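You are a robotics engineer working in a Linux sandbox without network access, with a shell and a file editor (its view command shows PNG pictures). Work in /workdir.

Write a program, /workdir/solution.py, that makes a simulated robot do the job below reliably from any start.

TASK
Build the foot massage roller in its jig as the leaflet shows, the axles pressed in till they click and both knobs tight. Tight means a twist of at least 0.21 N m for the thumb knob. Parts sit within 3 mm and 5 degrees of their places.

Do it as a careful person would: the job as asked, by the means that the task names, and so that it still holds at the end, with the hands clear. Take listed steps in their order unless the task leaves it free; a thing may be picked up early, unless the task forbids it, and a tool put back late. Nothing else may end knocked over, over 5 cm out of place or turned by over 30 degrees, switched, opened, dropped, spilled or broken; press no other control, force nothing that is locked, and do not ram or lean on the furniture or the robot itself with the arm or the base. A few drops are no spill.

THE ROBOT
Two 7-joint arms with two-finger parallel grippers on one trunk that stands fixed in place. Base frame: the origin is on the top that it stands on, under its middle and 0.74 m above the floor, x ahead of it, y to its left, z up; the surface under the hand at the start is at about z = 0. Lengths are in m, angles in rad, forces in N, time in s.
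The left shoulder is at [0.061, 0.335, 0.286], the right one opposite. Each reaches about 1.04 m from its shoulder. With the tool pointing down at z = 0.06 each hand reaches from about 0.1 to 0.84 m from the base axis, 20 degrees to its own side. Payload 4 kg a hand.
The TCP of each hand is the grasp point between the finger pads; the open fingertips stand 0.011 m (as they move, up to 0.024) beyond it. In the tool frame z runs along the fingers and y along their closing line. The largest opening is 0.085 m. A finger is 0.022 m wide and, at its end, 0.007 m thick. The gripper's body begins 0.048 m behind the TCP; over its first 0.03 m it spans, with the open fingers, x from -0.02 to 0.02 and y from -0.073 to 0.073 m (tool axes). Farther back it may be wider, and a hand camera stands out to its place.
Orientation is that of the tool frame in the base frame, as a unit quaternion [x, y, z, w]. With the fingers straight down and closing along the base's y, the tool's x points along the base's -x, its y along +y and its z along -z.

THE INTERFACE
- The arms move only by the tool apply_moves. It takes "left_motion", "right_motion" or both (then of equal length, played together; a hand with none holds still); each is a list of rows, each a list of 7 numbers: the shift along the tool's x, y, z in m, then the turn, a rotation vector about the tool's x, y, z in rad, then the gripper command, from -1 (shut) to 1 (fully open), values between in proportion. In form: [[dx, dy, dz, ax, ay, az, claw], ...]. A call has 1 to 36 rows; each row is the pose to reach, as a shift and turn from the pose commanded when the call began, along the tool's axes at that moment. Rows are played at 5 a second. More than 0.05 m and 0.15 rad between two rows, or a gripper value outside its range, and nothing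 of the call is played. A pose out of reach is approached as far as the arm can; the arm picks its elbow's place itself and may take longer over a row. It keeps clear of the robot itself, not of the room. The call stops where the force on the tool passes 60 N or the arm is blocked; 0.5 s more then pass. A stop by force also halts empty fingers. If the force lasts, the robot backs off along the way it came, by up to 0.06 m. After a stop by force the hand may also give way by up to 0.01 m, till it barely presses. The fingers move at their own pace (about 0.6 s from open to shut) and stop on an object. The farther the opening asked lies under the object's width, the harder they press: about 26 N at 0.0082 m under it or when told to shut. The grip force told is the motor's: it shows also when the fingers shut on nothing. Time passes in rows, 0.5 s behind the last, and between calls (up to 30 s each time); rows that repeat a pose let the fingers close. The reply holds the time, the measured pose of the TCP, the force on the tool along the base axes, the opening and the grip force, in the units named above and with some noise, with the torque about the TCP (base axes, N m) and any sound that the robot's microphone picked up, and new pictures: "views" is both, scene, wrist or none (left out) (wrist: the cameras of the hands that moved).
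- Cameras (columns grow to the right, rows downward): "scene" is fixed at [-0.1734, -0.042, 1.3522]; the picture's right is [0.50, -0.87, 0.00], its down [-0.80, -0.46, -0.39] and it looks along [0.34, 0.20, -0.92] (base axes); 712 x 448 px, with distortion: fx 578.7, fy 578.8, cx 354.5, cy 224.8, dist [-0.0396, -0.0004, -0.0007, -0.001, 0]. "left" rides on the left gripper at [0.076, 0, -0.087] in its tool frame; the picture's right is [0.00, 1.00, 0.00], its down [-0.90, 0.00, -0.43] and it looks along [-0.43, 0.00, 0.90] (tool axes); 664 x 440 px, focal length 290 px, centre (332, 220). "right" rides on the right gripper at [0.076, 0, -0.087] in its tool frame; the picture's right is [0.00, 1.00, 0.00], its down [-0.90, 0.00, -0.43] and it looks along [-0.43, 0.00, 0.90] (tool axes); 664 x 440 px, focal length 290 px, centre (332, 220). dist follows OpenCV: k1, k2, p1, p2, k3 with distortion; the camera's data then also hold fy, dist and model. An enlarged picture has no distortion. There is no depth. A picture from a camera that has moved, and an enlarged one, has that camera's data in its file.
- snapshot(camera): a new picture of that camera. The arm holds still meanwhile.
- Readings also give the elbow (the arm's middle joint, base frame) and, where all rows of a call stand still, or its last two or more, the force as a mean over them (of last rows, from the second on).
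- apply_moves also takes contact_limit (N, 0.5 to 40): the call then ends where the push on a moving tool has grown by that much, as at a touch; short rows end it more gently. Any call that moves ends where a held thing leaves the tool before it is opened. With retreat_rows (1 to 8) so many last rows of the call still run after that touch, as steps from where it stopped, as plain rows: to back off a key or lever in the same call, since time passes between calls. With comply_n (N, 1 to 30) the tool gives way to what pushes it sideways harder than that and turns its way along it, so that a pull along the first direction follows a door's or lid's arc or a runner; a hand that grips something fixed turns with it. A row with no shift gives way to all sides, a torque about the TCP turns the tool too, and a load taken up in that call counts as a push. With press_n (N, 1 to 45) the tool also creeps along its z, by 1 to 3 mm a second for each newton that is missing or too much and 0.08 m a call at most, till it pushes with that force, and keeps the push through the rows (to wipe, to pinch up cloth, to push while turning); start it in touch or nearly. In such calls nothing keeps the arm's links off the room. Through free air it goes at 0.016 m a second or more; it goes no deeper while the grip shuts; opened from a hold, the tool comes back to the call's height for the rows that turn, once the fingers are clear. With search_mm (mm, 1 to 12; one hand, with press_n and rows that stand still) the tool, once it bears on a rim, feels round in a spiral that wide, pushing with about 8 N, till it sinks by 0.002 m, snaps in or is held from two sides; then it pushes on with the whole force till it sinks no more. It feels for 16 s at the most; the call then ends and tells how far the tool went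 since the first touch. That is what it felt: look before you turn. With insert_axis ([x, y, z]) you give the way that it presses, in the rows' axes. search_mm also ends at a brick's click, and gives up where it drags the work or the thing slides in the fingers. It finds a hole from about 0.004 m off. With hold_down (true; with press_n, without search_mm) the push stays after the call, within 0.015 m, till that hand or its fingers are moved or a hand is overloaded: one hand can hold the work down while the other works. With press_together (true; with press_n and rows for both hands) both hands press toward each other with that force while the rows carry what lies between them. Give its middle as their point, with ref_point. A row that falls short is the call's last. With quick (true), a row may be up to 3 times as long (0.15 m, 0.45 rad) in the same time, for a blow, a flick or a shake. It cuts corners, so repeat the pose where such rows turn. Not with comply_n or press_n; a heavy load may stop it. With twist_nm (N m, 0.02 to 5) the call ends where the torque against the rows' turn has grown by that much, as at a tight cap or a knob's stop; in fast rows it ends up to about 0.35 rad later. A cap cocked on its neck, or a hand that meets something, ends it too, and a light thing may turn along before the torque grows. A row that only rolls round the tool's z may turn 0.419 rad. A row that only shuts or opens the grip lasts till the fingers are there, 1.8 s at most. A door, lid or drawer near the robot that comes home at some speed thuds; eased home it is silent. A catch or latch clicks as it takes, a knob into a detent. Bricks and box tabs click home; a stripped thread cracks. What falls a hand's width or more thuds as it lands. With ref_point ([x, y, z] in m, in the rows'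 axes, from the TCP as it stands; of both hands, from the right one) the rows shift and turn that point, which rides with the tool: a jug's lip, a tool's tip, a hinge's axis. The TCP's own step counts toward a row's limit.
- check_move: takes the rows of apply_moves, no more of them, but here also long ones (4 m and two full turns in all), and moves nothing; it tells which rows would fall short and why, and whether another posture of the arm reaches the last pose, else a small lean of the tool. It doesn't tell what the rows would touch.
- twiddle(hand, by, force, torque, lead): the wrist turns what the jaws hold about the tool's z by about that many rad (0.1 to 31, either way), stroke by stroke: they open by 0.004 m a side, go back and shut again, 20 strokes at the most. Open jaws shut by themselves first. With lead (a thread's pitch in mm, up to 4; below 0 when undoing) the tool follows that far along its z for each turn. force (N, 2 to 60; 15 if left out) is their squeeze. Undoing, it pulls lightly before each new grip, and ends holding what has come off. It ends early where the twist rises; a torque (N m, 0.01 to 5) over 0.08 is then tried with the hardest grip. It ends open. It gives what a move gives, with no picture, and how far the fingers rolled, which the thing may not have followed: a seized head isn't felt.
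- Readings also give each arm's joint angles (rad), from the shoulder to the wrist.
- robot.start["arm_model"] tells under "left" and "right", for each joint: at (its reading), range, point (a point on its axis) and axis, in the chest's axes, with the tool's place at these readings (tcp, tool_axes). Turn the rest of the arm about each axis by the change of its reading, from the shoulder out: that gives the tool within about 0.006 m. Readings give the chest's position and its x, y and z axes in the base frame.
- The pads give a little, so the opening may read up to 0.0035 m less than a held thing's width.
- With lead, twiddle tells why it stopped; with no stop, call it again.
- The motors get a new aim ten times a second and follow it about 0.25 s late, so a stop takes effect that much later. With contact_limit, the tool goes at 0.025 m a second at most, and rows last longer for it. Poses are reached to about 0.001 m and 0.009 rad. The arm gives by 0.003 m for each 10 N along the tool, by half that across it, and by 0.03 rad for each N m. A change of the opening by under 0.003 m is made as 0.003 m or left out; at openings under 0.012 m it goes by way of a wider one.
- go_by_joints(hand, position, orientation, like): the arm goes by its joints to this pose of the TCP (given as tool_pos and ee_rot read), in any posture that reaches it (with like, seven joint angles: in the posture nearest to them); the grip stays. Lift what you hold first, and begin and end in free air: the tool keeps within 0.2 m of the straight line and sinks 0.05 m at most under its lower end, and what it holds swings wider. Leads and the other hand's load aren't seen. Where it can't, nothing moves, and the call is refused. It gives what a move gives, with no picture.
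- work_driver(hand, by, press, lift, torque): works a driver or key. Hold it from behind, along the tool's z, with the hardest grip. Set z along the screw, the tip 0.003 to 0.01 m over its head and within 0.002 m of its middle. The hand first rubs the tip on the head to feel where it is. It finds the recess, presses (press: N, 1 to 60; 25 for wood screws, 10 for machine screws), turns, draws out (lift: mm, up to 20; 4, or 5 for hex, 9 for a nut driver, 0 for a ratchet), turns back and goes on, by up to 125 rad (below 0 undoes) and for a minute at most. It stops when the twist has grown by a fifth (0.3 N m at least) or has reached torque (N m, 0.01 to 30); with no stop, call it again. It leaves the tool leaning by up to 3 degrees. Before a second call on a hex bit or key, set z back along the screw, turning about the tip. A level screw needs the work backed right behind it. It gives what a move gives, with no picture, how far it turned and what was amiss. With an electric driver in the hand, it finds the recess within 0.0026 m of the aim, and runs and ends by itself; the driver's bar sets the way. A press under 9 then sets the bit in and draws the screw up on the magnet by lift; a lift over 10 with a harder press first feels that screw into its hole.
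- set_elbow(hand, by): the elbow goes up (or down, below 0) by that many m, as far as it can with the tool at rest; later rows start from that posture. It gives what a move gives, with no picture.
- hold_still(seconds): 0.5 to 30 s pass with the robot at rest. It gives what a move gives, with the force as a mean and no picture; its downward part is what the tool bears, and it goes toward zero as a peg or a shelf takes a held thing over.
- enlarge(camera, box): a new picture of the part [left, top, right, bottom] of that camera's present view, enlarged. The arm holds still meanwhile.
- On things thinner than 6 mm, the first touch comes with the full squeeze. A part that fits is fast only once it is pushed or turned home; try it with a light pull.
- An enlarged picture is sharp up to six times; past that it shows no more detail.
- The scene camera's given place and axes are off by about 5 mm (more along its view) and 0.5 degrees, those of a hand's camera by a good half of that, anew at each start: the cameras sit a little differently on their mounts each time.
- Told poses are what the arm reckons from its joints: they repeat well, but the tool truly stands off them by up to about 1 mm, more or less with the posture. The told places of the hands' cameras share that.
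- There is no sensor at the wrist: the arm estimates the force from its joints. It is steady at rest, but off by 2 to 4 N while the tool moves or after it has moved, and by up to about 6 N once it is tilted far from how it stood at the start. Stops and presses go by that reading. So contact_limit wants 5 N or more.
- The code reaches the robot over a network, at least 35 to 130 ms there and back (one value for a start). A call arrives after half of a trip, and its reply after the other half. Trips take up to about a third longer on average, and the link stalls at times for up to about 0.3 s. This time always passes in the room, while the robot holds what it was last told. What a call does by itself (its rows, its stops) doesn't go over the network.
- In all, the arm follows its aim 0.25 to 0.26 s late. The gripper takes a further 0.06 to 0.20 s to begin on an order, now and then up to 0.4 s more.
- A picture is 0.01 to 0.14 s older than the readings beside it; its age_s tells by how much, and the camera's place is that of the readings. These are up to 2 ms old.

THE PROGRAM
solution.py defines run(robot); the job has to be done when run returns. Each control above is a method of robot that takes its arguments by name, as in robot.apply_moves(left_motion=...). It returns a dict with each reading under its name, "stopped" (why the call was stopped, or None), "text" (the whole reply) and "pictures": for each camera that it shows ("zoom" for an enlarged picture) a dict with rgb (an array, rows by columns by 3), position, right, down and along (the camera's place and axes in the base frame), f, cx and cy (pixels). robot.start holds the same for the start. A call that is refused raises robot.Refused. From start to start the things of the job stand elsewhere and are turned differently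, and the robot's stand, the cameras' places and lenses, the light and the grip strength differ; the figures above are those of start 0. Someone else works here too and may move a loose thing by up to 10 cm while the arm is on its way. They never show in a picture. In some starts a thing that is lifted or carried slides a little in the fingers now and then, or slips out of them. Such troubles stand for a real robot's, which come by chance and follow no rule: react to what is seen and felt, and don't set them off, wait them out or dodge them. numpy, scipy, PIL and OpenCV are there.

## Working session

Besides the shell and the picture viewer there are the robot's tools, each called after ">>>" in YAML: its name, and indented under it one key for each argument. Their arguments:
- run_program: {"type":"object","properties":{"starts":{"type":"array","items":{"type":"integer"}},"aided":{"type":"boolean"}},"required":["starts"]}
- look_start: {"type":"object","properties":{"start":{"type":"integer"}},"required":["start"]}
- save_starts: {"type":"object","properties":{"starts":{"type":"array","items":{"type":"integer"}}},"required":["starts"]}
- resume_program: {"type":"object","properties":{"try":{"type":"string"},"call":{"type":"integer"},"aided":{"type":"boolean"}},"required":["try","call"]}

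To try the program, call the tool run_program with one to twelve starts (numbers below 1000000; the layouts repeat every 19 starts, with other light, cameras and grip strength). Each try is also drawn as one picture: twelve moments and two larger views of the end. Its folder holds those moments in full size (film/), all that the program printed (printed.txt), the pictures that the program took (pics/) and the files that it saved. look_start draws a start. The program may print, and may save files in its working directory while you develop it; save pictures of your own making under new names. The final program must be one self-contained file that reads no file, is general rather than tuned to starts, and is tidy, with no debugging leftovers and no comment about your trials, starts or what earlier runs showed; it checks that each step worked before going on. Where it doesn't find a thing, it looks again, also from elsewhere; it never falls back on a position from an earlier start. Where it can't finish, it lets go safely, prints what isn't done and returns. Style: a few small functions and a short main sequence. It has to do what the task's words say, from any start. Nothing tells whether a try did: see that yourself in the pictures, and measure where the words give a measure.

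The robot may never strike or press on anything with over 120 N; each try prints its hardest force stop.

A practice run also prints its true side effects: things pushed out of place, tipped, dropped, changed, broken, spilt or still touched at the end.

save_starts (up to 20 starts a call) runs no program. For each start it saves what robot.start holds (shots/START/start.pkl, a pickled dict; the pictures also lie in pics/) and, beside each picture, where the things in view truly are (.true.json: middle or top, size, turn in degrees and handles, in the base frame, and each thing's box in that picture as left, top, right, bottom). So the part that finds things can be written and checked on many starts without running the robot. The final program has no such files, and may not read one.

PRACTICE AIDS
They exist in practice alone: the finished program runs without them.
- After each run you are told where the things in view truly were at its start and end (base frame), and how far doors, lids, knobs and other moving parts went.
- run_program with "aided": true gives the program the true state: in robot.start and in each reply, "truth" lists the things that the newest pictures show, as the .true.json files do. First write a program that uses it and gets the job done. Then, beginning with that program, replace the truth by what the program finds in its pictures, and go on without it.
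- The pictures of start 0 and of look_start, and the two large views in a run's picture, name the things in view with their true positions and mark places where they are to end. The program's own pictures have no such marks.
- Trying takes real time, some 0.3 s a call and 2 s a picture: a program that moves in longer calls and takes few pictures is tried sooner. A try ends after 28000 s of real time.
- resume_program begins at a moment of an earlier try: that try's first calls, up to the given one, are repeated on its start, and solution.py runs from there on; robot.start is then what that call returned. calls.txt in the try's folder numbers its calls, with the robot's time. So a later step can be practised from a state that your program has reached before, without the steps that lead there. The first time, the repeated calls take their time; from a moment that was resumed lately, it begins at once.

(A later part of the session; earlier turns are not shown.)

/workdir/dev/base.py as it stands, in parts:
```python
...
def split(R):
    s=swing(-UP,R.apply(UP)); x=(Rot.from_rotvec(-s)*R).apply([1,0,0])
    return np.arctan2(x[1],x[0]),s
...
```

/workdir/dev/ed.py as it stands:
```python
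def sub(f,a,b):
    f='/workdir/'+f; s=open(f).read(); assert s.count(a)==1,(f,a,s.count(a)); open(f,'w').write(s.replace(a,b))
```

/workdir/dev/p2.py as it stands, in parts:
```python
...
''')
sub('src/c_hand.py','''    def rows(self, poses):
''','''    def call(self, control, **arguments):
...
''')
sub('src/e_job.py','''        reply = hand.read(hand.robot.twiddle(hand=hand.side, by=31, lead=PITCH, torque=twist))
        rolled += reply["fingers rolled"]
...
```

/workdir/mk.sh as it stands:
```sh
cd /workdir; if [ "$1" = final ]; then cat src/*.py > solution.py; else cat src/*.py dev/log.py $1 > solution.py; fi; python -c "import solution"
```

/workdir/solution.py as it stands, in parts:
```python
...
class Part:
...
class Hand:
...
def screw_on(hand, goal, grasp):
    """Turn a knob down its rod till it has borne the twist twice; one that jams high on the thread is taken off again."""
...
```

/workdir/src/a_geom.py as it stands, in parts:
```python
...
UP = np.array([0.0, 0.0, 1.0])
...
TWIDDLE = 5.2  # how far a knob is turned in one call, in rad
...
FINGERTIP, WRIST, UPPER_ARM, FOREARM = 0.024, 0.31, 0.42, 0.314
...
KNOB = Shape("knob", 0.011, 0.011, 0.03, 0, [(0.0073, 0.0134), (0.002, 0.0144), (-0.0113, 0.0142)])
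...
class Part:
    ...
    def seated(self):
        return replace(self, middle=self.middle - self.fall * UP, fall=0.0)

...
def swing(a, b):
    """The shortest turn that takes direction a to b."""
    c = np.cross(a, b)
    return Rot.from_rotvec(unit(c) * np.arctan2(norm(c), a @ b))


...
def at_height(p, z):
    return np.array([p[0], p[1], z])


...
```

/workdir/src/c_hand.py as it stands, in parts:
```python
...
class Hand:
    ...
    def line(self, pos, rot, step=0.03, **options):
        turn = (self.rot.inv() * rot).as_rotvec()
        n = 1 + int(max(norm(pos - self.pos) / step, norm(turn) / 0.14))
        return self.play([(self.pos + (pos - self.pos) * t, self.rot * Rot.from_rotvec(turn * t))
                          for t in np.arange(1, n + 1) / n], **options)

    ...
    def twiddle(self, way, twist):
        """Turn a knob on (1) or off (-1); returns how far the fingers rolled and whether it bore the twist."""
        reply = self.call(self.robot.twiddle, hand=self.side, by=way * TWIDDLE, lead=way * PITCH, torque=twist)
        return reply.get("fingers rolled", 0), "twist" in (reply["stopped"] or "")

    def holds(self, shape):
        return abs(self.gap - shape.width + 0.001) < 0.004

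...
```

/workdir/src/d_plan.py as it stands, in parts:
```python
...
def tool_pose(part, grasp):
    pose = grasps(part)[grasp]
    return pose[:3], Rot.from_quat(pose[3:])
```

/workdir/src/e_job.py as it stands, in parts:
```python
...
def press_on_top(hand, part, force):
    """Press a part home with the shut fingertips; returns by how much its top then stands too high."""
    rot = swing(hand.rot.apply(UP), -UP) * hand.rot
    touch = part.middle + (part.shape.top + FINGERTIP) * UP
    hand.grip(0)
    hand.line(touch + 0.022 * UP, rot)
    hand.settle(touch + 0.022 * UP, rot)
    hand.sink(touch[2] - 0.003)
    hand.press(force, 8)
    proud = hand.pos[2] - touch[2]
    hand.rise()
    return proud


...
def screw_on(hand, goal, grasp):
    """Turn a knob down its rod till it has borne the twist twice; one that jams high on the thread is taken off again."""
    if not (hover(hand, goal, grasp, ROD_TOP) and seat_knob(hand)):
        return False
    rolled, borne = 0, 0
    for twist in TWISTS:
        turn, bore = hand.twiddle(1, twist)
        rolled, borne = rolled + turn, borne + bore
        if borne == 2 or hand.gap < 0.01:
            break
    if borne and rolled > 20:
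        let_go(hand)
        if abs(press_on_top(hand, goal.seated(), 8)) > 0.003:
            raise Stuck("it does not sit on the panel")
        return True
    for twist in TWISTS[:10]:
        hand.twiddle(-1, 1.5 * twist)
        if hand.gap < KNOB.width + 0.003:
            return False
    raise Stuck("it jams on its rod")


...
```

```bash
cd /workdir && ls -la --time-style=full-iso runs/033_start300 | cut -c30-; cd dev && cat > p3.py <<'E'
from ed import sub
sub('src/c_hand.py','''        return reply.get("fingers rolled", 0), "twist" in (reply["stopped"] or "")
''','''        self.width = 0 if self.gap < KNOB.width + 0.003 else self.gap
        return reply.get("fingers rolled", TWIDDLE), "twist" in (reply["stopped"] or "")
''')
sub('src/c_hand.py','''    def holds(self, shape):
''','''    def upright(self):
        return swing(self.rot.apply(UP), -UP) * self.rot

    def holds(self, shape):
''')
sub('src/e_job.py','''    rot = swing(hand.rot.apply(UP), -UP) * hand.rot
    touch = part.middle + (part.shape.top + FINGERTIP) * UP
''','''    touch, rot = part.middle + (part.shape.top + FINGERTIP) * UP, hand.upright()
''')
sub('src/e_job.py','''    rolled, borne = 0, 0
''','''    rolled, borne, lowest = 0, 0, tool_pose(goal.seated(), grasp)[0]
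''')
sub('src/e_job.py','''            break
    if borne and rolled > 20:''','''            break
        hand.line(at_height(lowest, max(hand.pos[2], lowest[2])), hand.upright())
    if borne and rolled > 25:''')
sub('src/e_job.py','''        if hand.gap < KNOB.width + 0.003:
            return False
''','''        if hand.width == 0:
            return False
''')
E
python p3.py; cd ..; sed -n '/^def screw_on/,/^# ---/p' src/e_job.py; grep -h -A3 "seated" runs/031_start101/printed.txt runs/031_start230/printed.txt | grep seated
```

```text
 4096 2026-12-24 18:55:27.083372393 +0000 .
 4096 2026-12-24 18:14:36.639482440 +0000 ..
11060 1970-01-01 00:00:00.000000000 +0000 calls.txt
 4096 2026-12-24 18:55:27.067372394 +0000 film
15682 1970-01-01 00:00:00.000000000 +0000 film.png
 1181 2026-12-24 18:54:26.515375113 +0000 printed.txt
58773 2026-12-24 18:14:36.647415275 +0000 solution.py
def screw_on(hand, goal, grasp):
    """Turn a knob down its rod till it has borne the twist twice; one that jams high on the thread is taken off again."""
    if not (hover(hand, goal, grasp, ROD_TOP) and seat_knob(hand)):
        return False
    rolled, borne, lowest = 0, 0, tool_pose(goal.seated(), grasp)[0]
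    for twist in TWISTS:
        turn, bore = hand.twiddle(1, twist)
        rolled, borne = rolled + turn, borne + bore
        if borne == 2 or hand.gap < 0.01:
            break
        hand.line(at_height(lowest, max(hand.pos[2], lowest[2])), hand.upright())
    if borne and rolled > 25:
        let_go(hand)
        if abs(press_on_top(hand, goal.seated(), 8)) > 0.003:
            raise Stuck("it does not sit on the panel")
        return True
    for twist in TWISTS[:10]:
        hand.twiddle(-1, 1.5 * twist)
        if hand.width == 0:
            return False
    raise Stuck("it jams on its rod")


# ---------------------------------------------------------------- the job
   seated [ -4.1  93.7 190.8]
   seated [ -3.9 -94.1 190.6]
   seated [ -3.7  94.6 191.2]
   seated [ -3.3 -94.  191.3]
```

```bash
cd /workdir && cat > dev/x8.py <<'E'

def run(robot):
    global hover, seat_knob
    h=Hand(robot,'left',lambda:[]); h.width=0
    f=robot.twiddle; n=[0]
    def g(**k):
        r=f(**k); print(r['time'],k['torque'],r['left_tool_pos'],r['left_finger_gap'],r['left_wrist_force'],r['left_joint angles'][6],[l for l in r['text'].split('\n') if not l.startswith(('left','right','chest','time'))])
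        n[0]+=1
        if n[0]==3: raise robot.Refused('mock')
        return r
    robot.twiddle=g; hover=seat_knob=lambda *a: True
    print(screw_on(h,Part(KNOB,np.array([0.218,0.2328,0.174]),fall=0.007),(0,0)))
E
cat src/*.py dev/x8.py > solution.py; python -c "import solution"
```

```text
(no output)
```

>>> resume_program:
  try: "032_start300"
  call: 473
  aided: true

```text
start 300: the program ran to its end; ended at 1005 s after 25 calls; force stops 0; side effects: none; picture: runs/034_start300/film.png
truly, at the start (base frame, m): side panel middle [0.367, 0.138, 0.034], turned -90.0 degrees; dark studded roller middle [0.272, 0.45, 0.032], turned -90.0 degrees; pale studded roller middle [0.195, 0.486, 0.032], turned -123.0 degrees; dark ribbed roller middle [0.349, 0.424, 0.027], turned -27.0 degrees; pale ribbed roller middle [0.272, 0.314, 0.027], turned -90.0 degrees; pale ribbed roller middle [0.41, 0.489, 0.027], turned -92.0 degrees; dark ribbed roller middle [0.257, 0.547, 0.027], turned 140.0 degrees; pale studded roller middle [0.429, 0.429, 0.032], turned -7.0 degrees; dark studded roller middle [0.205, 0.291, 0.032], turned -121.0 degrees; pale studded roller middle [0.272, 0.382, 0.032], turned -90.0 degrees; spacer sleeve middle [0.362, -0.082, 0.069], turned -90.0 degrees; spacer sleeve middle [0.362, -0.162, 0.069], turned -90.0 degrees; roller axle middle [0.277, -0.062, 0.085], turned -90.0 degrees; roller axle middle [0.277, -0.127, 0.085], turned -90.0 degrees; roller axle middle [0.277, -0.192, 0.085], turned -90.0 degrees; thumb knob middle [0.12, -0.171, 0.011], turned -179.0 degrees
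truly, at the end (base frame, m): side panel middle [0.222, 0.139, 0.148], turned -90.0 degrees; pale studded roller middle [0.234, 0.093, 0.121], turned 16.0 degrees; dark studded roller middle [0.232, 0.185, 0.085], turned 177.0 degrees; pale studded roller middle [0.232, 0.184, 0.121], turned 105.0 degrees; dark ribbed roller middle [0.233, 0.139, 0.045], turned -130.0 degrees; pale ribbed roller middle [0.233, 0.139, 0.099], turned -165.0 degrees; pale ribbed roller middle [0.233, 0.139, 0.072], turned -177.0 degrees; dark ribbed roller middle [0.234, 0.139, 0.125], turned -5.0 degrees; pale studded roller middle [0.233, 0.185, 0.05], turned -102.0 degrees; dark studded roller middle [0.234, 0.093, 0.085], turned -141.0 degrees; pale studded roller middle [0.234, 0.093, 0.05], turned 142.0 degrees; spacer sleeve middle [0.218, 0.233, 0.085], turned -59.0 degrees; roller axle middle [0.233, 0.185, 0.085], turned -60.0 degrees; roller axle middle [0.233, 0.139, 0.085], turned -59.0 degrees; roller axle middle [0.233, 0.093, 0.085], turned -45.0 degrees; thumb knob middle [0.12, -0.171, 0.011], turned -179.0 degrees
786.0 0.38 [0.2178, 0.2327, 0.1897] 0.042 [-1.8, -0.9, 0.3] 1.796 ['fingers rolled: 5.201', 'strokes: 3']
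810.3 0.38 [0.2177, 0.2322, 0.1885] 0.042 [0.4, -1.1, 0.6] 3.06 ['fingers rolled: 5.201', 'strokes: 3']
843.0 0.38 [0.218, 0.2331, 0.1868] 0.042 [-0.1, 0.4, -0.1] 2.791 ['fingers rolled: 5.201', 'strokes: 3']
876.8 0.38 [0.2183, 0.2329, 0.185] 0.042 [0.9, -1.1, 1.8] 1.738 ['fingers rolled: 5.201', 'strokes: 3']
900.9 0.38 [0.2175, 0.2328, 0.1831] 0.042 [0.2, 0.2, 1.0] 3.056 ['fingers rolled: 5.201', 'strokes: 3']
933.8 0.38 [0.2179, 0.2327, 0.1831] 0.042 [1.4, 0.6, 2.4] 2.672 ['fingers rolled: 5.201', 'strokes: 3']
966.9 0.38 [0.2176, 0.2331, 0.1808] 0.042 [-0.1, 0.4, 0.1] 1.632 ['fingers rolled: 5.201', 'strokes: 3']
982.4 0.38 [0.2182, 0.2323, 0.1832] 0.042 [1.0, -0.2, 1.5] 3.042 ['fingers rolled: 1.222', 'strokes: 3', 'stopped: the twist at the wrist rose to the torque asked for']
994.8 0.38 [0.2183, 0.2331, 0.183] 0.042 [-0.3, 0.2, -0.5] 3.039 ['fingers rolled: 0.0', 'strokes: 2', 'stopped: the twist at the wrist rose to the torque asked for']
True
```

```bash
cd /workdir && sh mk.sh final && cp solution.py keep/final_b.py && grep -c "suppress" solution.py && tail -18 solution.py
```

```text
2
    return steps + [(Part(KNOB, at_height(hole, seat + 0.007), fall=0.007), screw_on) for hole in ROD_HOLES]


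def run(robot):
    bench, steps = Bench(robot), leaflet()
    try:
        for hand in bench.hands:
            bench.find_jig(hand)
        bench.survey(0.05, 0.28)
        bench.survey(0.05, -0.28)
        while steps:
            bench.fit(*steps[0])
            steps.pop(0)
    except (Stuck, ValueError, robot.Refused) as trouble:
        print(f"Stopped at the {steps[0][0].shape.name}: {trouble}. Not fitted:", ", ".join(s[0].shape.name for s in steps))
        bench.let_go_safely()
    with suppress(Stuck):
        bench.use(None)
```

>>> run_program:
  starts: [310,311,312,313,314,315,316,317,318,325]

```text
start 310: the program ran to its end; ended at 1488 s after 731 calls; force stops 0; side effects: none; picture: runs/035_start310/film.png
truly, at the start (base frame, m): side panel middle [0.417, -0.012, 0.034], turned -90.0 degrees; pale studded roller middle [0.164, 0.238, 0.018], turned 115.0 degrees; dark studded roller middle [0.494, 0.214, 0.032], turned 44.0 degrees; pale studded roller middle [0.222, 0.314, 0.032], turned -132.0 degrees; dark ribbed roller middle [0.355, 0.323, 0.027], turned 114.0 degrees; pale ribbed roller middle [0.269, 0.151, 0.027], turned 159.0 degrees; pale ribbed roller middle [0.463, 0.299, 0.027], turned 18.0 degrees; dark ribbed roller middle [0.151, 0.347, 0.013], turned -29.0 degrees; pale studded roller middle [0.43, 0.36, 0.032], turned -167.0 degrees; dark studded roller middle [0.16, 0.2, 0.017], turned 96.0 degrees; pale studded roller middle [0.357, 0.384, 0.032], turned 96.0 degrees; spacer sleeve middle [0.412, -0.232, 0.069], turned -90.0 degrees; spacer sleeve middle [0.412, -0.312, 0.069], turned -90.0 degrees; roller axle middle [0.327, -0.212, 0.085], turned -90.0 degrees; roller axle middle [0.327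, -0.277, 0.085], turned -90.0 degrees; roller axle middle [0.327, -0.342, 0.085], turned -90.0 degrees
truly, at the end (base frame, m): side panel middle [0.272, -0.012, 0.148], turned -90.0 degrees; pale studded roller middle [0.283, -0.057, 0.05], turned 112.0 degrees; dark studded roller middle [0.283, -0.058, 0.085], turned -123.0 degrees; spacer sleeve middle [0.269, 0.083, 0.085], turned -39.0 degrees; spacer sleeve middle [0.268, -0.106, 0.085], turned -45.0 degrees; roller axle middle [0.283, 0.034, 0.085], turned -45.0 degrees; roller axle middle [0.283, -0.012, 0.085], turned -45.0 degrees; roller axle middle [0.283, -0.058, 0.085], turned -45.0 degrees; thumb knob middle [0.268, 0.082, 0.167], turned 177.0 degrees; thumb knob middle [0.268, -0.106, 0.167], turned 120.0 degrees; blue sleep shorts middle [0.307, -0.644, 0.032], its own corners (two of the hem, then the upper outer ends) [[0.356, -0.684, 0.001], [0.336, -0.574, 0.001], [0.359, -0.557, 0.026], [0.399, -0.687, 0.005]], the middle of its top edge [0.316, -0.559, 0.045], 19% lying open; shipping label middle [0.24, -0.885, 0.075], turned -90.0 degrees; label feeder middle [0.266, -0.885, 0.038], turned -90.0 degrees; hair oil box middle [0.115, -0.855, 0.017], turned -94.0 degrees; rose soap pack middle [0.025, -0.845, 0.014], turned -87.0 degrees

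start 311: the program ran to its end; ended at 1441 s after 724 calls; force stops 0; side effects: none; picture: runs/035_start311/film.png
truly, at the start (base frame, m): side panel middle [0.417, 0.188, 0.034], turned -90.0 degrees; pale studded roller middle [0.161, 0.523, 0.018], turned -121.0 degrees; dark studded roller middle [0.409, 0.57, 0.032], turned 90.0 degrees; pale studded roller middle [0.214, 0.414, 0.032], turned 163.0 degrees; dark ribbed roller middle [0.449, 0.424, 0.027], turned 60.0 degrees; pale ribbed roller middle [0.322, 0.364, 0.027], turned -90.0 degrees; pale ribbed roller middle [0.354, 0.574, 0.027], turned -65.0 degrees; dark ribbed roller middle [0.239, 0.598, 0.027], turned -173.0 degrees; pale studded roller middle [0.467, 0.508, 0.032], turned 39.0 degrees; dark studded roller middle [0.167, 0.351, 0.017], turned -92.0 degrees; pale studded roller middle [0.322, 0.432, 0.032], turned -90.0 degrees; spacer sleeve middle [0.412, -0.032, 0.069], turned -90.0 degrees; spacer sleeve middle [0.412, -0.112, 0.069], turned -90.0 degrees; roller axle middle [0.327, -0.012, 0.085], turned -90.0 degrees; roller axle middle [0.327, -0.077, 0.085], turned -90.0 degrees; roller axle middle [0.327, -0.142, 0.085], turned -90.0 degrees
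truly, at the end (base frame, m): side panel middle [0.272, 0.188, 0.148], turned -90.0 degrees; dark studded roller middle [0.282, 0.234, 0.085], turned 5.0 degrees; dark ribbed roller middle [0.283, 0.188, 0.045], turned -16.0 degrees; pale ribbed roller middle [0.283, 0.187, 0.099], turned -90.0 degrees; pale ribbed roller middle [0.283, 0.188, 0.072], turned -165.0 degrees; pale studded roller middle [0.282, 0.235, 0.05], turned -58.0 degrees; dark studded roller middle [0.284, 0.142, 0.085], turned 39.0 degrees; pale studded roller middle [0.284, 0.142, 0.05], turned 143.0 degrees; spacer sleeve middle [0.268, 0.282, 0.085], turned -90.0 degrees; spacer sleeve middle [0.269, 0.094, 0.085], turned -120.0 degrees; thumb knob middle [0.269, 0.094, 0.167], turned -43.0 degrees; thumb knob middle [0.267, 0.282, 0.167], turned 162.0 degrees; shipping label middle [0.24, -0.685, 0.075], turned -90.0 degrees; label feeder middle [0.266, -0.685, 0.038], turned -90.0 degrees; bath melts box middle [0.295, -0.805, 0.018], turned -84.0 degrees; hair oil box middle [0.115, -0.655, 0.017], turned -94.0 degrees

start 312: the program ran to its end; ended at 1200 s after 580 calls; force stops 0; side effects: none; picture: runs/035_start312/film.png
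truly, at the start (base frame, m): side panel middle [0.417, 0.288, 0.034], turned -90.0 degrees; dark studded roller middle [0.345, 0.524, 0.032], turned -47.0 degrees; pale studded roller middle [0.271, 0.67, 0.032], turned 74.0 degrees; dark ribbed roller middle [0.478, 0.605, 0.027], turned 145.0 degrees; pale ribbed roller middle [0.322, 0.464, 0.027], turned -90.0 degrees; pale ribbed roller middle [0.473, 0.535, 0.027], turned 1.0 degrees; pale studded roller middle [0.415, 0.642, 0.032], turned -71.0 degrees; dark studded roller middle [0.143, 0.46, 0.018], turned 38.0 degrees; pale studded roller middle [0.405, 0.561, 0.032], turned -167.0 degrees; spacer sleeve middle [0.412, 0.068, 0.069], turned -90.0 degrees; spacer sleeve middle [0.412, -0.012, 0.069], turned -90.0 degrees; roller axle middle [0.327, 0.088, 0.085], turned -90.0 degrees; roller axle middle [0.327, 0.023, 0.085], turned -90.0 degrees; roller axle middle [0.327, -0.042, 0.085], turned -90.0 degrees; thumb knob middle [0.215, 0.063, 0.025], turned -76.0 degrees; thumb knob middle [0.187, -0.066, 0.017], turned -108.0 degrees
truly, at the end (base frame, m): side panel middle [0.272, 0.287, 0.148], turned -90.0 degrees; pale studded roller middle [0.283, 0.241, 0.05], turned -33.0 degrees; dark ribbed roller middle [0.283, 0.287, 0.045], turned -95.0 degrees; dark studded roller middle [0.283, 0.241, 0.085], turned -38.0 degrees; spacer sleeve middle [0.268, 0.193, 0.085], turned -119.0 degrees; roller axle middle [0.283, 0.288, 0.085], turned -75.0 degrees; roller axle middle [0.283, 0.242, 0.085], turned -105.0 degrees; thumb knob middle [0.267, 0.382, 0.167], turned -33.0 degrees; thumb knob middle [0.268, 0.194, 0.167], turned -123.0 degrees; shipping label middle [0.24, -0.585, 0.075],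 turned -90.0 degrees; label feeder middle [0.266, -0.585, 0.038], turned -90.0 degrees; bath melts box middle [0.295, -0.705, 0.018], turned -84.0 degrees; clay mask tin middle [0.115, -0.665, 0.014], turned -105.0 degrees; brown carton left top flap middle [0.207, -0.825, 0.008], turned to 0.0 degrees (shut 90.0, open 0.0); brown carton front top flap middle [0.211, -0.855, 0.002], turned to 0.0 degrees (shut 90.0, open 0.0); hair oil box middle [0.115, -0.555, 0.017], turned -94.0 degrees
truly, parts that move: brown carton left top flap turns from 90 (shut) to 0 (open) degrees: 0 at the start, 0 to 0 on the way, 0 at the end; brown carton front top flap turns from 90 (shut) to 0 (open) degrees: 0 at the start, 0 to 0 on the way, 0 at the end

start 313: the program ran to its end; ended at 1282 s after 587 calls; force stops 0; side effects: none; picture: runs/035_start313/film.png
truly, at the start (base frame, m): side panel middle [0.417, 0.188, 0.034], turned -90.0 degrees; pale studded roller middle [0.161, 0.516, 0.018], turned -36.0 degrees; dark studded roller middle [0.383, 0.552, 0.032], turned 104.0 degrees; pale studded roller middle [0.298, 0.498, 0.032], turned -89.0 degrees; dark ribbed roller middle [0.491, 0.454, 0.027], turned -59.0 degrees; pale ribbed roller middle [0.15, 0.348, 0.013], turned -153.0 degrees; pale ribbed roller middle [0.366, 0.475, 0.027], turned -64.0 degrees; dark ribbed roller middle [0.162, 0.453, 0.013], turned -121.0 degrees; pale studded roller middle [0.322, 0.568, 0.032], turned -90.0 degrees; dark studded roller middle [0.242, 0.364, 0.032], turned -90.0 degrees; pale studded roller middle [0.349, 0.418, 0.032], turned 177.0 degrees; spacer sleeve middle [0.412, -0.032, 0.069], turned -90.0 degrees; spacer sleeve middle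 [0.412, -0.112, 0.069], turned -90.0 degrees; roller axle middle [0.327, -0.012, 0.085], turned -90.0 degrees; roller axle middle [0.327, -0.077, 0.085], turned -90.0 degrees; roller axle middle [0.327, -0.142, 0.085], turned -90.0 degrees
truly, at the end (base frame, m): side panel middle [0.272, 0.188, 0.148], turned -90.0 degrees; dark studded roller middle [0.283, 0.235, 0.085], turned 11.0 degrees; pale studded roller middle [0.283, 0.142, 0.05], turned 141.0 degrees; dark ribbed roller middle [0.283, 0.189, 0.045], turned 109.0 degrees; pale ribbed roller middle [0.283, 0.189, 0.072], turned 156.0 degrees; pale studded roller middle [0.283, 0.234, 0.05], turned -174.0 degrees; dark studded roller middle [0.283, 0.142, 0.085], turned -125.0 degrees; pale studded roller middle [0.282, 0.143, 0.121], turned 26.0 degrees; spacer sleeve middle [0.268, 0.282, 0.085], turned -91.0 degrees; spacer sleeve middle [0.267, 0.095, 0.085], turned -120.0 degrees; thumb knob middle [0.269, 0.282, 0.167], turned 27.0 degrees; thumb knob middle [0.267, 0.094, 0.167], turned 148.0 degrees; shipping label middle [0.24, -0.685, 0.075], turned -90.0 degrees; label feeder middle [0.266, -0.685, 0.038], turned -90.0 degrees; bath melts box middle [0.295, -0.805, 0.018], turned -84.0 degrees; hair oil box middle [0.115, -0.655, 0.017], turned -94.0 degrees

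start 314: the program ran to its end; ended at 1337 s after 668 calls; force stops 0; side effects: none; picture: runs/035_start314/film.png
truly, at the start (base frame, m): side panel middle [0.417, 0.288, 0.034], turned -90.0 degrees; pale studded roller middle [0.298, 0.504, 0.032], turned -144.0 degrees; dark studded roller middle [0.493, 0.564, 0.032], turned 27.0 degrees; pale studded roller middle [0.292, 0.613, 0.032], turned -96.0 degrees; dark ribbed roller middle [0.43, 0.544, 0.027], turned 113.0 degrees; pale ribbed roller middle [0.303, 0.441, 0.027], turned 76.0 degrees; pale ribbed roller middle [0.384, 0.615, 0.027], turned 78.0 degrees; dark ribbed roller middle [0.169, 0.616, 0.013], turned 24.0 degrees; pale studded roller middle [0.373, 0.695, 0.032], turned -112.0 degrees; dark studded roller middle [0.145, 0.447, 0.018], turned -5.0 degrees; pale studded roller middle [0.358, 0.545, 0.032], turned -78.0 degrees; spacer sleeve middle [0.412, 0.068, 0.069], turned -90.0 degrees; spacer sleeve middle [0.412, -0.012, 0.069], turned -90.0 degrees; roller axle middle [0.327, 0.088, 0.085], turned -90.0 degrees; roller axle middle [0.327, 0.023, 0.085], turned -90.0 degrees; roller axle middle [0.327, -0.042, 0.085], turned -90.0 degrees
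truly, at the end (base frame, m): side panel middle [0.272, 0.288, 0.148], turned -90.0 degrees; pale studded roller middle [0.283, 0.334, 0.05], turned 117.0 degrees; dark studded roller middle [0.283, 0.335, 0.085], turned -131.0 degrees; dark ribbed roller middle [0.283, 0.288, 0.045], turned 16.0 degrees; pale studded roller middle [0.283, 0.243, 0.121], turned -132.0 degrees; pale studded roller middle [0.283, 0.242, 0.05], turned -83.0 degrees; spacer sleeve middle [0.268, 0.382, 0.085], turned -7.0 degrees; spacer sleeve middle [0.269, 0.194, 0.085], turned -120.0 degrees; thumb knob middle [0.269, 0.194, 0.167], turned 76.0 degrees; thumb knob middle [0.267, 0.382, 0.167], turned 58.0 degrees; shipping label middle [0.24, -0.585, 0.075], turned -90.0 degrees; label feeder middle [0.266, -0.585, 0.038], turned -90.0 degrees; bath melts box middle [0.295, -0.705, 0.018], turned -84.0 degrees; clay mask tin middle [0.115, -0.665, 0.014], turned -105.0 degrees; brown carton left top flap middle [0.208, -0.825, 0.008], turned to 0.0 degrees (shut 90.0, open 0.0); hair oil box middle [0.115, -0.555, 0.017], turned -94.0 degrees
truly, parts that move: brown carton left top flap turns from 90 (shut) to 0 (open) degrees: 0 at the start, 0 to 0 on the way, 0 at the end

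start 315: the program ran to its end; ended at 1236 s after 561 calls; force stops 0; side effects: none; picture: runs/035_start315/film.png
truly, at the start (base frame, m): side panel middle [0.417, 0.188, 0.034], turned -90.0 degrees; pale studded roller middle [0.174, 0.498, 0.018], turned 72.0 degrees; dark studded roller middle [0.322, 0.5, 0.032], turned -90.0 degrees; dark ribbed roller middle [0.498, 0.436, 0.027], turned 110.0 degrees; pale ribbed roller middle [0.322, 0.364, 0.027], turned -90.0 degrees; pale ribbed roller middle [0.458, 0.518, 0.027], turned 30.0 degrees; dark ribbed roller middle [0.266, 0.446, 0.027], turned -126.0 degrees; pale studded roller middle [0.402, 0.459, 0.032], turned 68.0 degrees; dark studded roller middle [0.203, 0.345, 0.032], turned -57.0 degrees; pale studded roller middle [0.38, 0.58, 0.032], turned -164.0 degrees; spacer sleeve middle [0.412, -0.032, 0.069], turned -90.0 degrees; spacer sleeve middle [0.412, -0.112, 0.069], turned -90.0 degrees; roller axle middle [0.327, -0.012, 0.085], turned -90.0 degrees; roller axle middle [0.327, -0.077, 0.085], turned -90.0 degrees; roller axle middle [0.327, -0.142, 0.085], turned -90.0 degrees; thumb knob middle [0.188, -0.16, 0.017], turned 85.0 degrees
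truly, at the end (base frame, m): side panel middle [0.272, 0.188, 0.148], turned -90.0 degrees; pale studded roller middle [0.283, 0.142, 0.121], turned -33.0 degrees; dark studded roller middle [0.283, 0.141, 0.085], turned -105.0 degrees; pale studded roller middle [0.283, 0.142, 0.05], turned 121.0 degrees; spacer sleeve middle [0.268, 0.282, 0.085], turned -89.0 degrees; spacer sleeve middle [0.269, 0.094, 0.085], turned -108.0 degrees; roller axle middle [0.283, 0.234, 0.085], turned -60.0 degrees; roller axle middle [0.283, 0.188, 0.085], turned -75.0 degrees; thumb knob middle [0.268, 0.094, 0.167], turned -166.0 degrees; thumb knob middle [0.267, 0.282, 0.167], turned -31.0 degrees; shipping label middle [0.24, -0.685, 0.075], turned -90.0 degrees; label feeder middle [0.266, -0.685, 0.038], turned -90.0 degrees; bath melts box middle [0.295, -0.805, 0.018], turned -84.0 degrees; hair oil box middle [0.115, -0.655, 0.017], turned -94.0 degrees; clay mask tin middle [0.115, -0.765, 0.014], turned -105.0 degrees; blue sleep shorts middle [0.307, -0.444, 0.032], its own corners (two of the hem, then the upper outer ends) [[0.355, -0.484, 0.001], [0.335, -0.374, 0.001], [0.358, -0.357, 0.026], [0.398, -0.487, 0.005]], the middle of its top edge [0.315, -0.359, 0.045], 19% lying open

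start 316: the program ran to its end; ended at 1214 s after 557 calls; force stops 0; side effects: none; picture: runs/035_start316/film.png
truly, at the start (base frame, m): side panel middle [0.417, 0.088, 0.034], turned -90.0 degrees; pale studded roller middle [0.276, 0.488, 0.032], turned 34.0 degrees; dark studded roller middle [0.333, 0.241, 0.032], turned 23.0 degrees; pale studded roller middle [0.175, 0.349, 0.018], turned -59.0 degrees; dark ribbed roller middle [0.482, 0.439, 0.027], turned 127.0 degrees; pale ribbed roller middle [0.152, 0.279, 0.013], turned 9.0 degrees; pale ribbed roller middle [0.399, 0.427, 0.027], turned 170.0 degrees; dark ribbed roller middle [0.181, 0.483, 0.013], turned -15.0 degrees; pale studded roller middle [0.47, 0.325, 0.032], turned 44.0 degrees; dark studded roller middle [0.263, 0.244, 0.032], turned 64.0 degrees; pale studded roller middle [0.335, 0.381, 0.032], turned 11.0 degrees; spacer sleeve middle [0.412, -0.132, 0.069], turned -90.0 degrees; spacer sleeve middle [0.412, -0.212, 0.069], turned -90.0 degrees; roller axle middle [0.327, -0.112, 0.085], turned -90.0 degrees; roller axle middle [0.327, -0.177, 0.085], turned -90.0 degrees; roller axle middle [0.327, -0.242, 0.085], turned -90.0 degrees
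truly, at the end (base frame, m): side panel middle [0.272, 0.089, 0.148], turned -90.0 degrees; pale studded roller middle [0.283, 0.042, 0.05], turned -74.0 degrees; spacer sleeve middle [0.268, 0.182, 0.085], turned -69.0 degrees; spacer sleeve middle [0.268, -0.006, 0.085], turned -113.0 degrees; roller axle middle [0.283, 0.135, 0.085], turned -60.0 degrees; roller axle middle [0.283, 0.089, 0.085], turned -60.0 degrees; roller axle middle [0.283, 0.043, 0.085], turned -45.0 degrees; thumb knob middle [0.268, 0.183, 0.167], turned -92.0 degrees; thumb knob middle [0.268, -0.005, 0.167], turned -19.0 degrees; shipping label middle [0.24, -0.785, 0.075], turned -90.0 degrees; label feeder middle [0.266, -0.785, 0.038], turned -90.0 degrees; blue sleep shorts middle [0.307, -0.544, 0.032], its own corners (two of the hem, then the upper outer ends) [[0.356, -0.584, 0.001], [0.336, -0.474, 0.001], [0.359, -0.457, 0.026], [0.399, -0.587, 0.005]], the middle of its top edge [0.315, -0.459, 0.045], 19% lying open; hair oil box middle [0.115, -0.755, 0.017], turned -94.0 degrees; bath melts box middle [0.295, -0.905, 0.018], turned -84.0 degrees; clay mask tin middle [0.115, -0.865, 0.014], turned -105.0 degrees; rose soap pack middle [0.025, -0.745, 0.014], turned -87.0 degrees

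start 317: the program ran to its end; ended at 1256 s after 555 calls; force stops 0; side effects: none; picture: runs/035_start317/film.png
truly, at the start (base frame, m): side panel middle [0.417, 0.188, 0.034], turned -90.0 degrees; pale studded roller middle [0.175, 0.587, 0.018], turned 110.0 degrees; dark studded roller middle [0.346, 0.519, 0.032], turned 125.0 degrees; pale studded roller middle [0.147, 0.435, 0.018], turned -167.0 degrees; dark ribbed roller middle [0.415, 0.554, 0.027], turned 97.0 degrees; pale ribbed roller middle [0.322, 0.364, 0.027], turned -90.0 degrees; pale ribbed roller middle [0.381, 0.423, 0.027], turned -16.0 degrees; dark ribbed roller middle [0.15, 0.518, 0.013], turned -179.0 degrees; pale studded roller middle [0.478, 0.45, 0.032], turned -66.0 degrees; dark studded roller middle [0.208, 0.368, 0.032], turned -171.0 degrees; pale studded roller middle [0.322, 0.432, 0.032], turned -90.0 degrees; spacer sleeve middle [0.412, -0.032, 0.069], turned -90.0 degrees; spacer sleeve middle [0.412, -0.112, 0.069], turned -90.0 degrees; roller axle middle [0.327, -0.012, 0.085], turned -90.0 degrees; roller axle middle [0.327, -0.077, 0.085], turned -90.0 degrees; roller axle middle [0.327, -0.142, 0.085], turned -90.0 degrees
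truly, at the end (base frame, m): side panel middle [0.272, 0.188, 0.148], turned -90.0 degrees; spacer sleeve middle [0.268, 0.281, 0.085], turned -90.0 degrees; spacer sleeve middle [0.267, 0.093, 0.085], turned -120.0 degrees; roller axle middle [0.283, 0.234, 0.085], turned -60.0 degrees; roller axle middle [0.283, 0.188, 0.085], turned -75.0 degrees; roller axle middle [0.283, 0.142, 0.085], turned -61.0 degrees; thumb knob middle [0.269, 0.282, 0.167], turned -61.0 degrees; thumb knob middle [0.268, 0.094, 0.167], turned -77.0 degrees; shipping label middle [0.24, -0.685, 0.075], turned -90.0 degrees; label feeder middle [0.266, -0.685, 0.038], turned -90.0 degrees; bath melts box middle [0.295, -0.805, 0.018], turned -84.0 degrees; hair oil box middle [0.115, -0.655, 0.017], turned -94.0 degrees; clay mask tin middle [0.115, -0.765, 0.014], turned -105.0 degrees; blue sleep shorts middle [0.307, -0.444, 0.032], its own corners (two of the hem, then the upper outer ends) [[0.356, -0.484, 0.001], [0.336, -0.374, 0.001], [0.359, -0.357, 0.026], [0.399, -0.487, 0.005]], the middle of its top edge [0.315, -0.359, 0.045], 19% lying open; rose soap pack middle [0.025, -0.645, 0.014], turned -87.0 degrees; foot cream pot middle [0.02, -0.758, 0.019], turned -80.0 degrees

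start 318: the program ran to its end; ended at 1313 s after 563 calls; force stops 0; side effects: none; picture: runs/035_start318/film.png
truly, at the start (base frame, m): side panel middle [0.367, 0.238, 0.034], turned -90.0 degrees; dark studded roller middle [0.272, 0.55, 0.032], turned -90.0 degrees; pale studded roller middle [0.154, 0.651, 0.032], turned 139.0 degrees; dark ribbed roller middle [0.296, 0.497, 0.027], turned -173.0 degrees; pale ribbed roller middle [0.252, 0.427, 0.027], turned 33.0 degrees; pale ribbed roller middle [0.341, 0.597, 0.027], turned -162.0 degrees; pale studded roller middle [0.272, 0.618, 0.032], turned -90.0 degrees; dark studded roller middle [0.122, 0.401, 0.018], turned 123.0 degrees; pale studded roller middle [0.415, 0.502, 0.032], turned 179.0 degrees; spacer sleeve middle [0.362, 0.018, 0.069], turned -90.0 degrees; spacer sleeve middle [0.362, -0.062, 0.069], turned -90.0 degrees; roller axle middle [0.277, 0.038, 0.085], turned -90.0 degrees; roller axle middle [0.277, -0.027, 0.085], turned -90.0 degrees; roller axle middle [0.277, -0.092, 0.085], turned -90.0 degrees; thumb knob middle [0.174, -0.14, 0.025], turned -90.0 degrees; thumb knob middle [0.136, -0.062, 0.011], turned 135.0 degrees
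truly, at the end (base frame, m): side panel middle [0.222, 0.239, 0.148], turned -90.0 degrees; dark studded roller middle [0.233, 0.193, 0.085], turned 92.0 degrees; pale studded roller middle [0.233, 0.193, 0.05], turned 32.0 degrees; spacer sleeve middle [0.219, 0.333, 0.085], turned -1.0 degrees; spacer sleeve middle [0.218, 0.144, 0.085], turned -120.0 degrees; roller axle middle [0.233, 0.284, 0.085], turned -45.0 degrees; roller axle middle [0.233, 0.238, 0.085], turned -75.0 degrees; roller axle middle [0.233, 0.192, 0.085], turned -60.0 degrees; thumb knob middle [0.219, 0.332, 0.167], turned -45.0 degrees; thumb knob middle [0.218, 0.144, 0.167], turned 66.0 degrees; shipping label middle [0.19, -0.635, 0.075], turned -90.0 degrees; label feeder middle [0.216, -0.635, 0.038], turned -90.0 degrees; bath melts box middle [0.245, -0.755, 0.018], turned -84.0 degrees; clay mask tin middle [0.065, -0.715, 0.014], turned -105.0 degrees; hair oil box middle [0.065, -0.605, 0.017], turned -94.0 degrees; brown carton left top flap middle [0.157, -0.875, 0.008], turned to 0.0 degrees (shut 90.0, open 0.0)
truly, parts that move: brown carton left top flap turns from 90 (shut) to 0 (open) degrees: 0 at the start, 0 to 0 on the way, 0 at the end

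start 325: the program ran to its end; ended at 1512 s after 707 calls; force stops 0; side effects: none; picture: runs/035_start325/film.png
truly, at the start (base frame, m): side panel middle [0.367, 0.238, 0.034], turned -90.0 degrees; pale studded roller middle [0.123, 0.635, 0.018], turned -177.0 degrees; dark studded roller middle [0.433, 0.473, 0.032], turned -128.0 degrees; pale studded roller middle [0.192, 0.482, 0.032], turned -90.0 degrees; dark ribbed roller middle [0.321, 0.474, 0.027], turned 28.0 degrees; pale ribbed roller middle [0.272, 0.414, 0.027], turned -90.0 degrees; pale ribbed roller middle [0.324, 0.532, 0.027], turned -82.0 degrees; dark ribbed roller middle [0.222, 0.566, 0.027], turned -108.0 degrees; pale studded roller middle [0.326, 0.612, 0.032], turned -32.0 degrees; dark studded roller middle [0.125, 0.408, 0.018], turned 158.0 degrees; pale studded roller middle [0.401, 0.612, 0.032], turned -47.0 degrees; spacer sleeve middle [0.362, 0.018, 0.069], turned -90.0 degrees; spacer sleeve middle [0.362, -0.062, 0.069], turned -90.0 degrees; roller axle middle [0.277, 0.038, 0.085], turned -90.0 degrees; roller axle middle [0.277, -0.027, 0.085], turned -90.0 degrees; roller axle middle [0.277, -0.092, 0.085], turned -90.0 degrees
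truly, at the end (base frame, m): side panel middle [0.222, 0.239, 0.148], turned -90.0 degrees; dark ribbed roller middle [0.233, 0.239, 0.045], turned -76.0 degrees; pale studded roller middle [0.234, 0.193, 0.05], turned -169.0 degrees; spacer sleeve middle [0.218, 0.145, 0.085], turned -119.0 degrees; thumb knob middle [0.219, 0.144, 0.167], turned -168.0 degrees; shipping label middle [0.19, -0.635, 0.075], turned -90.0 degrees; label feeder middle [0.216, -0.635, 0.038], turned -90.0 degrees; bath melts box middle [0.245, -0.755, 0.018], turned -84.0 degrees; clay mask tin middle [0.065, -0.715, 0.014], turned -105.0 degrees; hair oil box middle [0.065, -0.605, 0.017], turned -94.0 degrees; brown carton left top flap middle [0.157, -0.875, 0.008], turned to 0.0 degrees (shut 90.0, open 0.0); leaflet middle [0.419, -0.97, 0.133], turned -90.0 degrees; brown carton front top flap middle [0.161, -0.905, 0.002], turned to 0.0 degrees (shut 90.0, open 0.0); brown carton left wall middle [0.075, -0.875, 0.008], turned to 2.0 degrees (shut 90.0, open 0.0); blue sleep shorts middle [0.257, -0.394, 0.032], its own corners (two of the hem, then the upper outer ends) [[0.305, -0.434, 0.001], [0.285, -0.324, 0.001], [0.308, -0.307, 0.026], [0.348, -0.437, 0.005]], the middle of its top edge [0.265, -0.309, 0.045], 19% lying open; foot cream pot middle [-0.03, -0.708, 0.019], turned -80.0 degrees
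truly, parts that move: brown carton left top flap turns from 90 (shut) to 0 (open) degrees: 0 at the start, 0 to 0 on the way, 0 at the end; brown carton front top flap turns from 90 (shut) to 0 (open) degrees: 0 at the start, 0 to 0 on the way, 0 at the end; brown carton left wall turns from 90 (shut) to 0 (open) degrees: 2 at the start, 2 to 2 on the way, 2 at the end
```

```bash
cd /workdir && ls runs/035_start310/film; ls runs/035_start310/pics | tail -4; cat runs/035_start310/pics/$(ls runs/035_start310/pics | grep json | tail -1); echo; wc -c runs/035*/printed.txt | tail -1; cut -d' ' -f4- runs/035*/calls.txt | sort | uniq -c; python - <<'E'
import glob,re
for d in sorted(glob.glob('runs/035_*')):
    L=[l.split() for l in open(d+'/calls.txt') if l[0].isdigit()]
    s=''.join({'apply_moves':'.','snapshot':'S','enlarge':'e','check_move':'C','twiddle':'T','hold_still':'H','go_by_joints':'J'}.get(l[3],'?') for l in L)
    s=re.sub(r'e+','e',s); s=re.sub(r'\.+',lambda m:str(len(m[0])) if len(m[0])>4 else '',s)
    print(d[-3:],s)
    print('    holds:',[(L[i][1],round(float(L[i][1])-float(L[i-1][1]),1)) for i in range(len(L)) if L[i][3]=='hold_still'])
E
```

```text
00_0s.png
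01_43s.png
02_90s.png
03_142s.png
04_215s.png
05_335s.png
06_471s.png
07_723s.png
08_855s.png
09_1031s.png
10_1295s.png
11_1488s.png
740_zoom.json
740_zoom.png
745_right.json
745_right.png
{"position": [0.4635, -0.2359, 0.1819], "right": [-0.5007, -0.8656, -0.0015], "down": [-0.7823, 0.4517, 0.4289], "along": [-0.3707, 0.216, -0.9033], "f": 289.8, "cx": 332.0, "cy": 220.0, "age_s": 0.031}
0 total
   4023 apply_moves
    392 check_move
    819 enlarge
    217 go_by_joints
      4 hold_still
    593 snapshot
    181 twiddle
310 JJSSSSSJJSSJSSSSJSSSSJSeSeSeJSeJSJSSJSJSeSeSeSeJCCS16CCS18CCS18CCS13CCS13JJCCS12JCCS16CCS13CCS14JSJSSJSJSeSeJSeSeJJCCS14CCS15CCS12JJCCS13CCS12JCCS13JCCS16CCS25CCS14TTTTTTTTT8JJCCS13SSSSJSeSeSeSeJCCS8SSSJSSeSeSeSeJCCSSSSJSJSeSeSeJSeCCS16TTTTTTTTT10
    holds: []
311 JSSSSSJSJSSSSSSJSSSeSeSeSeJSJSSJSJSeSeSeSeJCCS14CCS13CCS16CCS13CCS13JCCS12CCS10SSJSSSeSeSeSeJCCS15JCCS14CCS13JSJSSJSSeSeSeSeJCCS12CCS16CCS13JCCS11JJCCS16JCCS17CCS12CCS19CCS16TTTTTTTTT9HCCS18JJSJSSJSSeSeSeSeCCS14JSSSSSeSeSeSeCCS21TTTTTTTTT9
    holds: [('1025.4', 1.2)]
312 SSSSSJSSSSSSSSSJSSSeSeSeSeJSJSSJSSeSeSeJSeCCS15CCS12CCS15JCCS13CCS13JJCCS11JCCS12CCS13JCCS16CCS14CCS12CCS16CCS20CCS12CCS13CCS21CCS14TTTTTTTTT9CCS15SSSSJSeSeSeJSeCCS15TTTTTTTTT10
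    holds: []
313 SSSSSJJSJSSSSJSSJSSSeSeSeSeJJSJSSJSJSeSeSeSeJCCS15CCS19CCS14JCCS19CCS12JCCS8SSJSSSeSeSeSeJCCS11CCS14CCS16CCS12JCCS15JJCCS14JCCS17JCCS16CCS13CCS14CCS20CCS15TTTTTTTTT8CCS15TTTTTTTTT8J
    holds: []
314 SSSSSJJSJSSSSSSSSJSSSeSeSeJSeSHSJSJSSeSeSeJSeCCS18CCS13CCS19JCCS13CCS14CCS13SJSSJSSeSeSeSeJCCS13CCS11CCS13CCS15CCS16CCS17JJCCS8SJSJSSSeSeSeSeJCCS13SSSSSeSeSeSeJCCS11JJCCS11JCCS15CCS13CCS18CCS22TTTTTTTTT11JJCCS17TTTTTTTTT9
    holds: [('99.2', 1.3)]
315 JSSSSSJSJSSSSSSJSSSeSeSeSeJJSJSSJSJSeSeSeSeJCCS16CCS15CCS13JCCS12CCS12CCS17JCCS14CCS14JJCCS19CCS12CCS15CCS16JCCS18JCCS14CCS17CCS20CCS20TTTTTTTTT10JCCS15TTTTTTTTT9J
    holds: []
316 JSSSSSJJSSJSSSJSSSSJSeJSeSeSeJSJSSJSSeSeSeSeJCCS19CCS12CCS14JCCS15JCCS15CCS12CCS13CCS12JJCCS12JCCS12JCCS14CCS12CCS12CCS18CCS13CCS22CCS23TTTTTTTTT14CCS19TTTTTTTTT9J
    holds: []
317 SSSSSJSSSSJSSSJSSSeSeSeSeJJSJSSJSJSeJSeSeSeJCCS14CCS13CCS17JCCS11CCS11CCS12JJCCS14CCS12CCS17CCS13JCCS12CCS13JJCCS12JCCS13CCS13CCS25CCS22TTTTTTTTT8CCS19TTTTTTTTTT13J
    holds: []
318 SSSSJSSJSSSSSSSSJSSSeSeSeJSeSHSJSSSeSeSeSeCCS14JJCCS19CCS14CCS13CCS11CCS17CCS11CCS12CCS16JCCS11JCCS15JCCS12JJCCS11JCCS12CCS17JJCCS24CCS21TTTTTTTTT10JCCS27TTTTTTTTT8
    holds: [('105.3', 1.2)]
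325 SSSSSJJSJSSSSSSSSJSSSeSeSeJSeSHSJSSSeSeSeSeCCS13CCS16JJCCS18CCS12CCS14CCS16CCS14CCS13CCS14CCS12CCS11CCS11CCS12CCS18CCS18JJCCS21CCS8JSJSSJSJSeSeJSeJSeJJCCS22TTTTTTTTT9JCCS14JSJSSJSJSeSeSeSeJCCS14JSJSSJSSeSeSeSeJCCS22TTTTTTTTT9
    holds: [('112.9', 1.3)]
```

```bash
cd /workdir && python - <<'E'
import glob,cv2,numpy as np,json
J={310:(0.272,-0.012),311:(0.272,0.188),312:(0.272,0.287),313:(0.272,0.188),314:(0.272,0.288),315:(0.272,0.188),316:(0.272,0.089),317:(0.272,0.188),318:(0.222,0.239),325:(0.222,0.239)}
ims=[]
for s in J:
    f=sorted(glob.glob(f'runs/035_start{s}/film/*.png'))[-1]; im=cv2.imread(f)
    im=cv2.resize(im,(534,336),interpolation=cv2.INTER_AREA); cv2.putText(im,str(s),(4,20),0,0.7,(0,0,255),2); ims.append(im)
print(cv2.imread(f).shape)
ims+=[ims[0]*0]*2
cv2.imwrite('dev/end.png',np.vstack([np.hstack(ims[i:i+3]) for i in range(0,12,3)]))
E
```

```text
(400, 640, 3)
```

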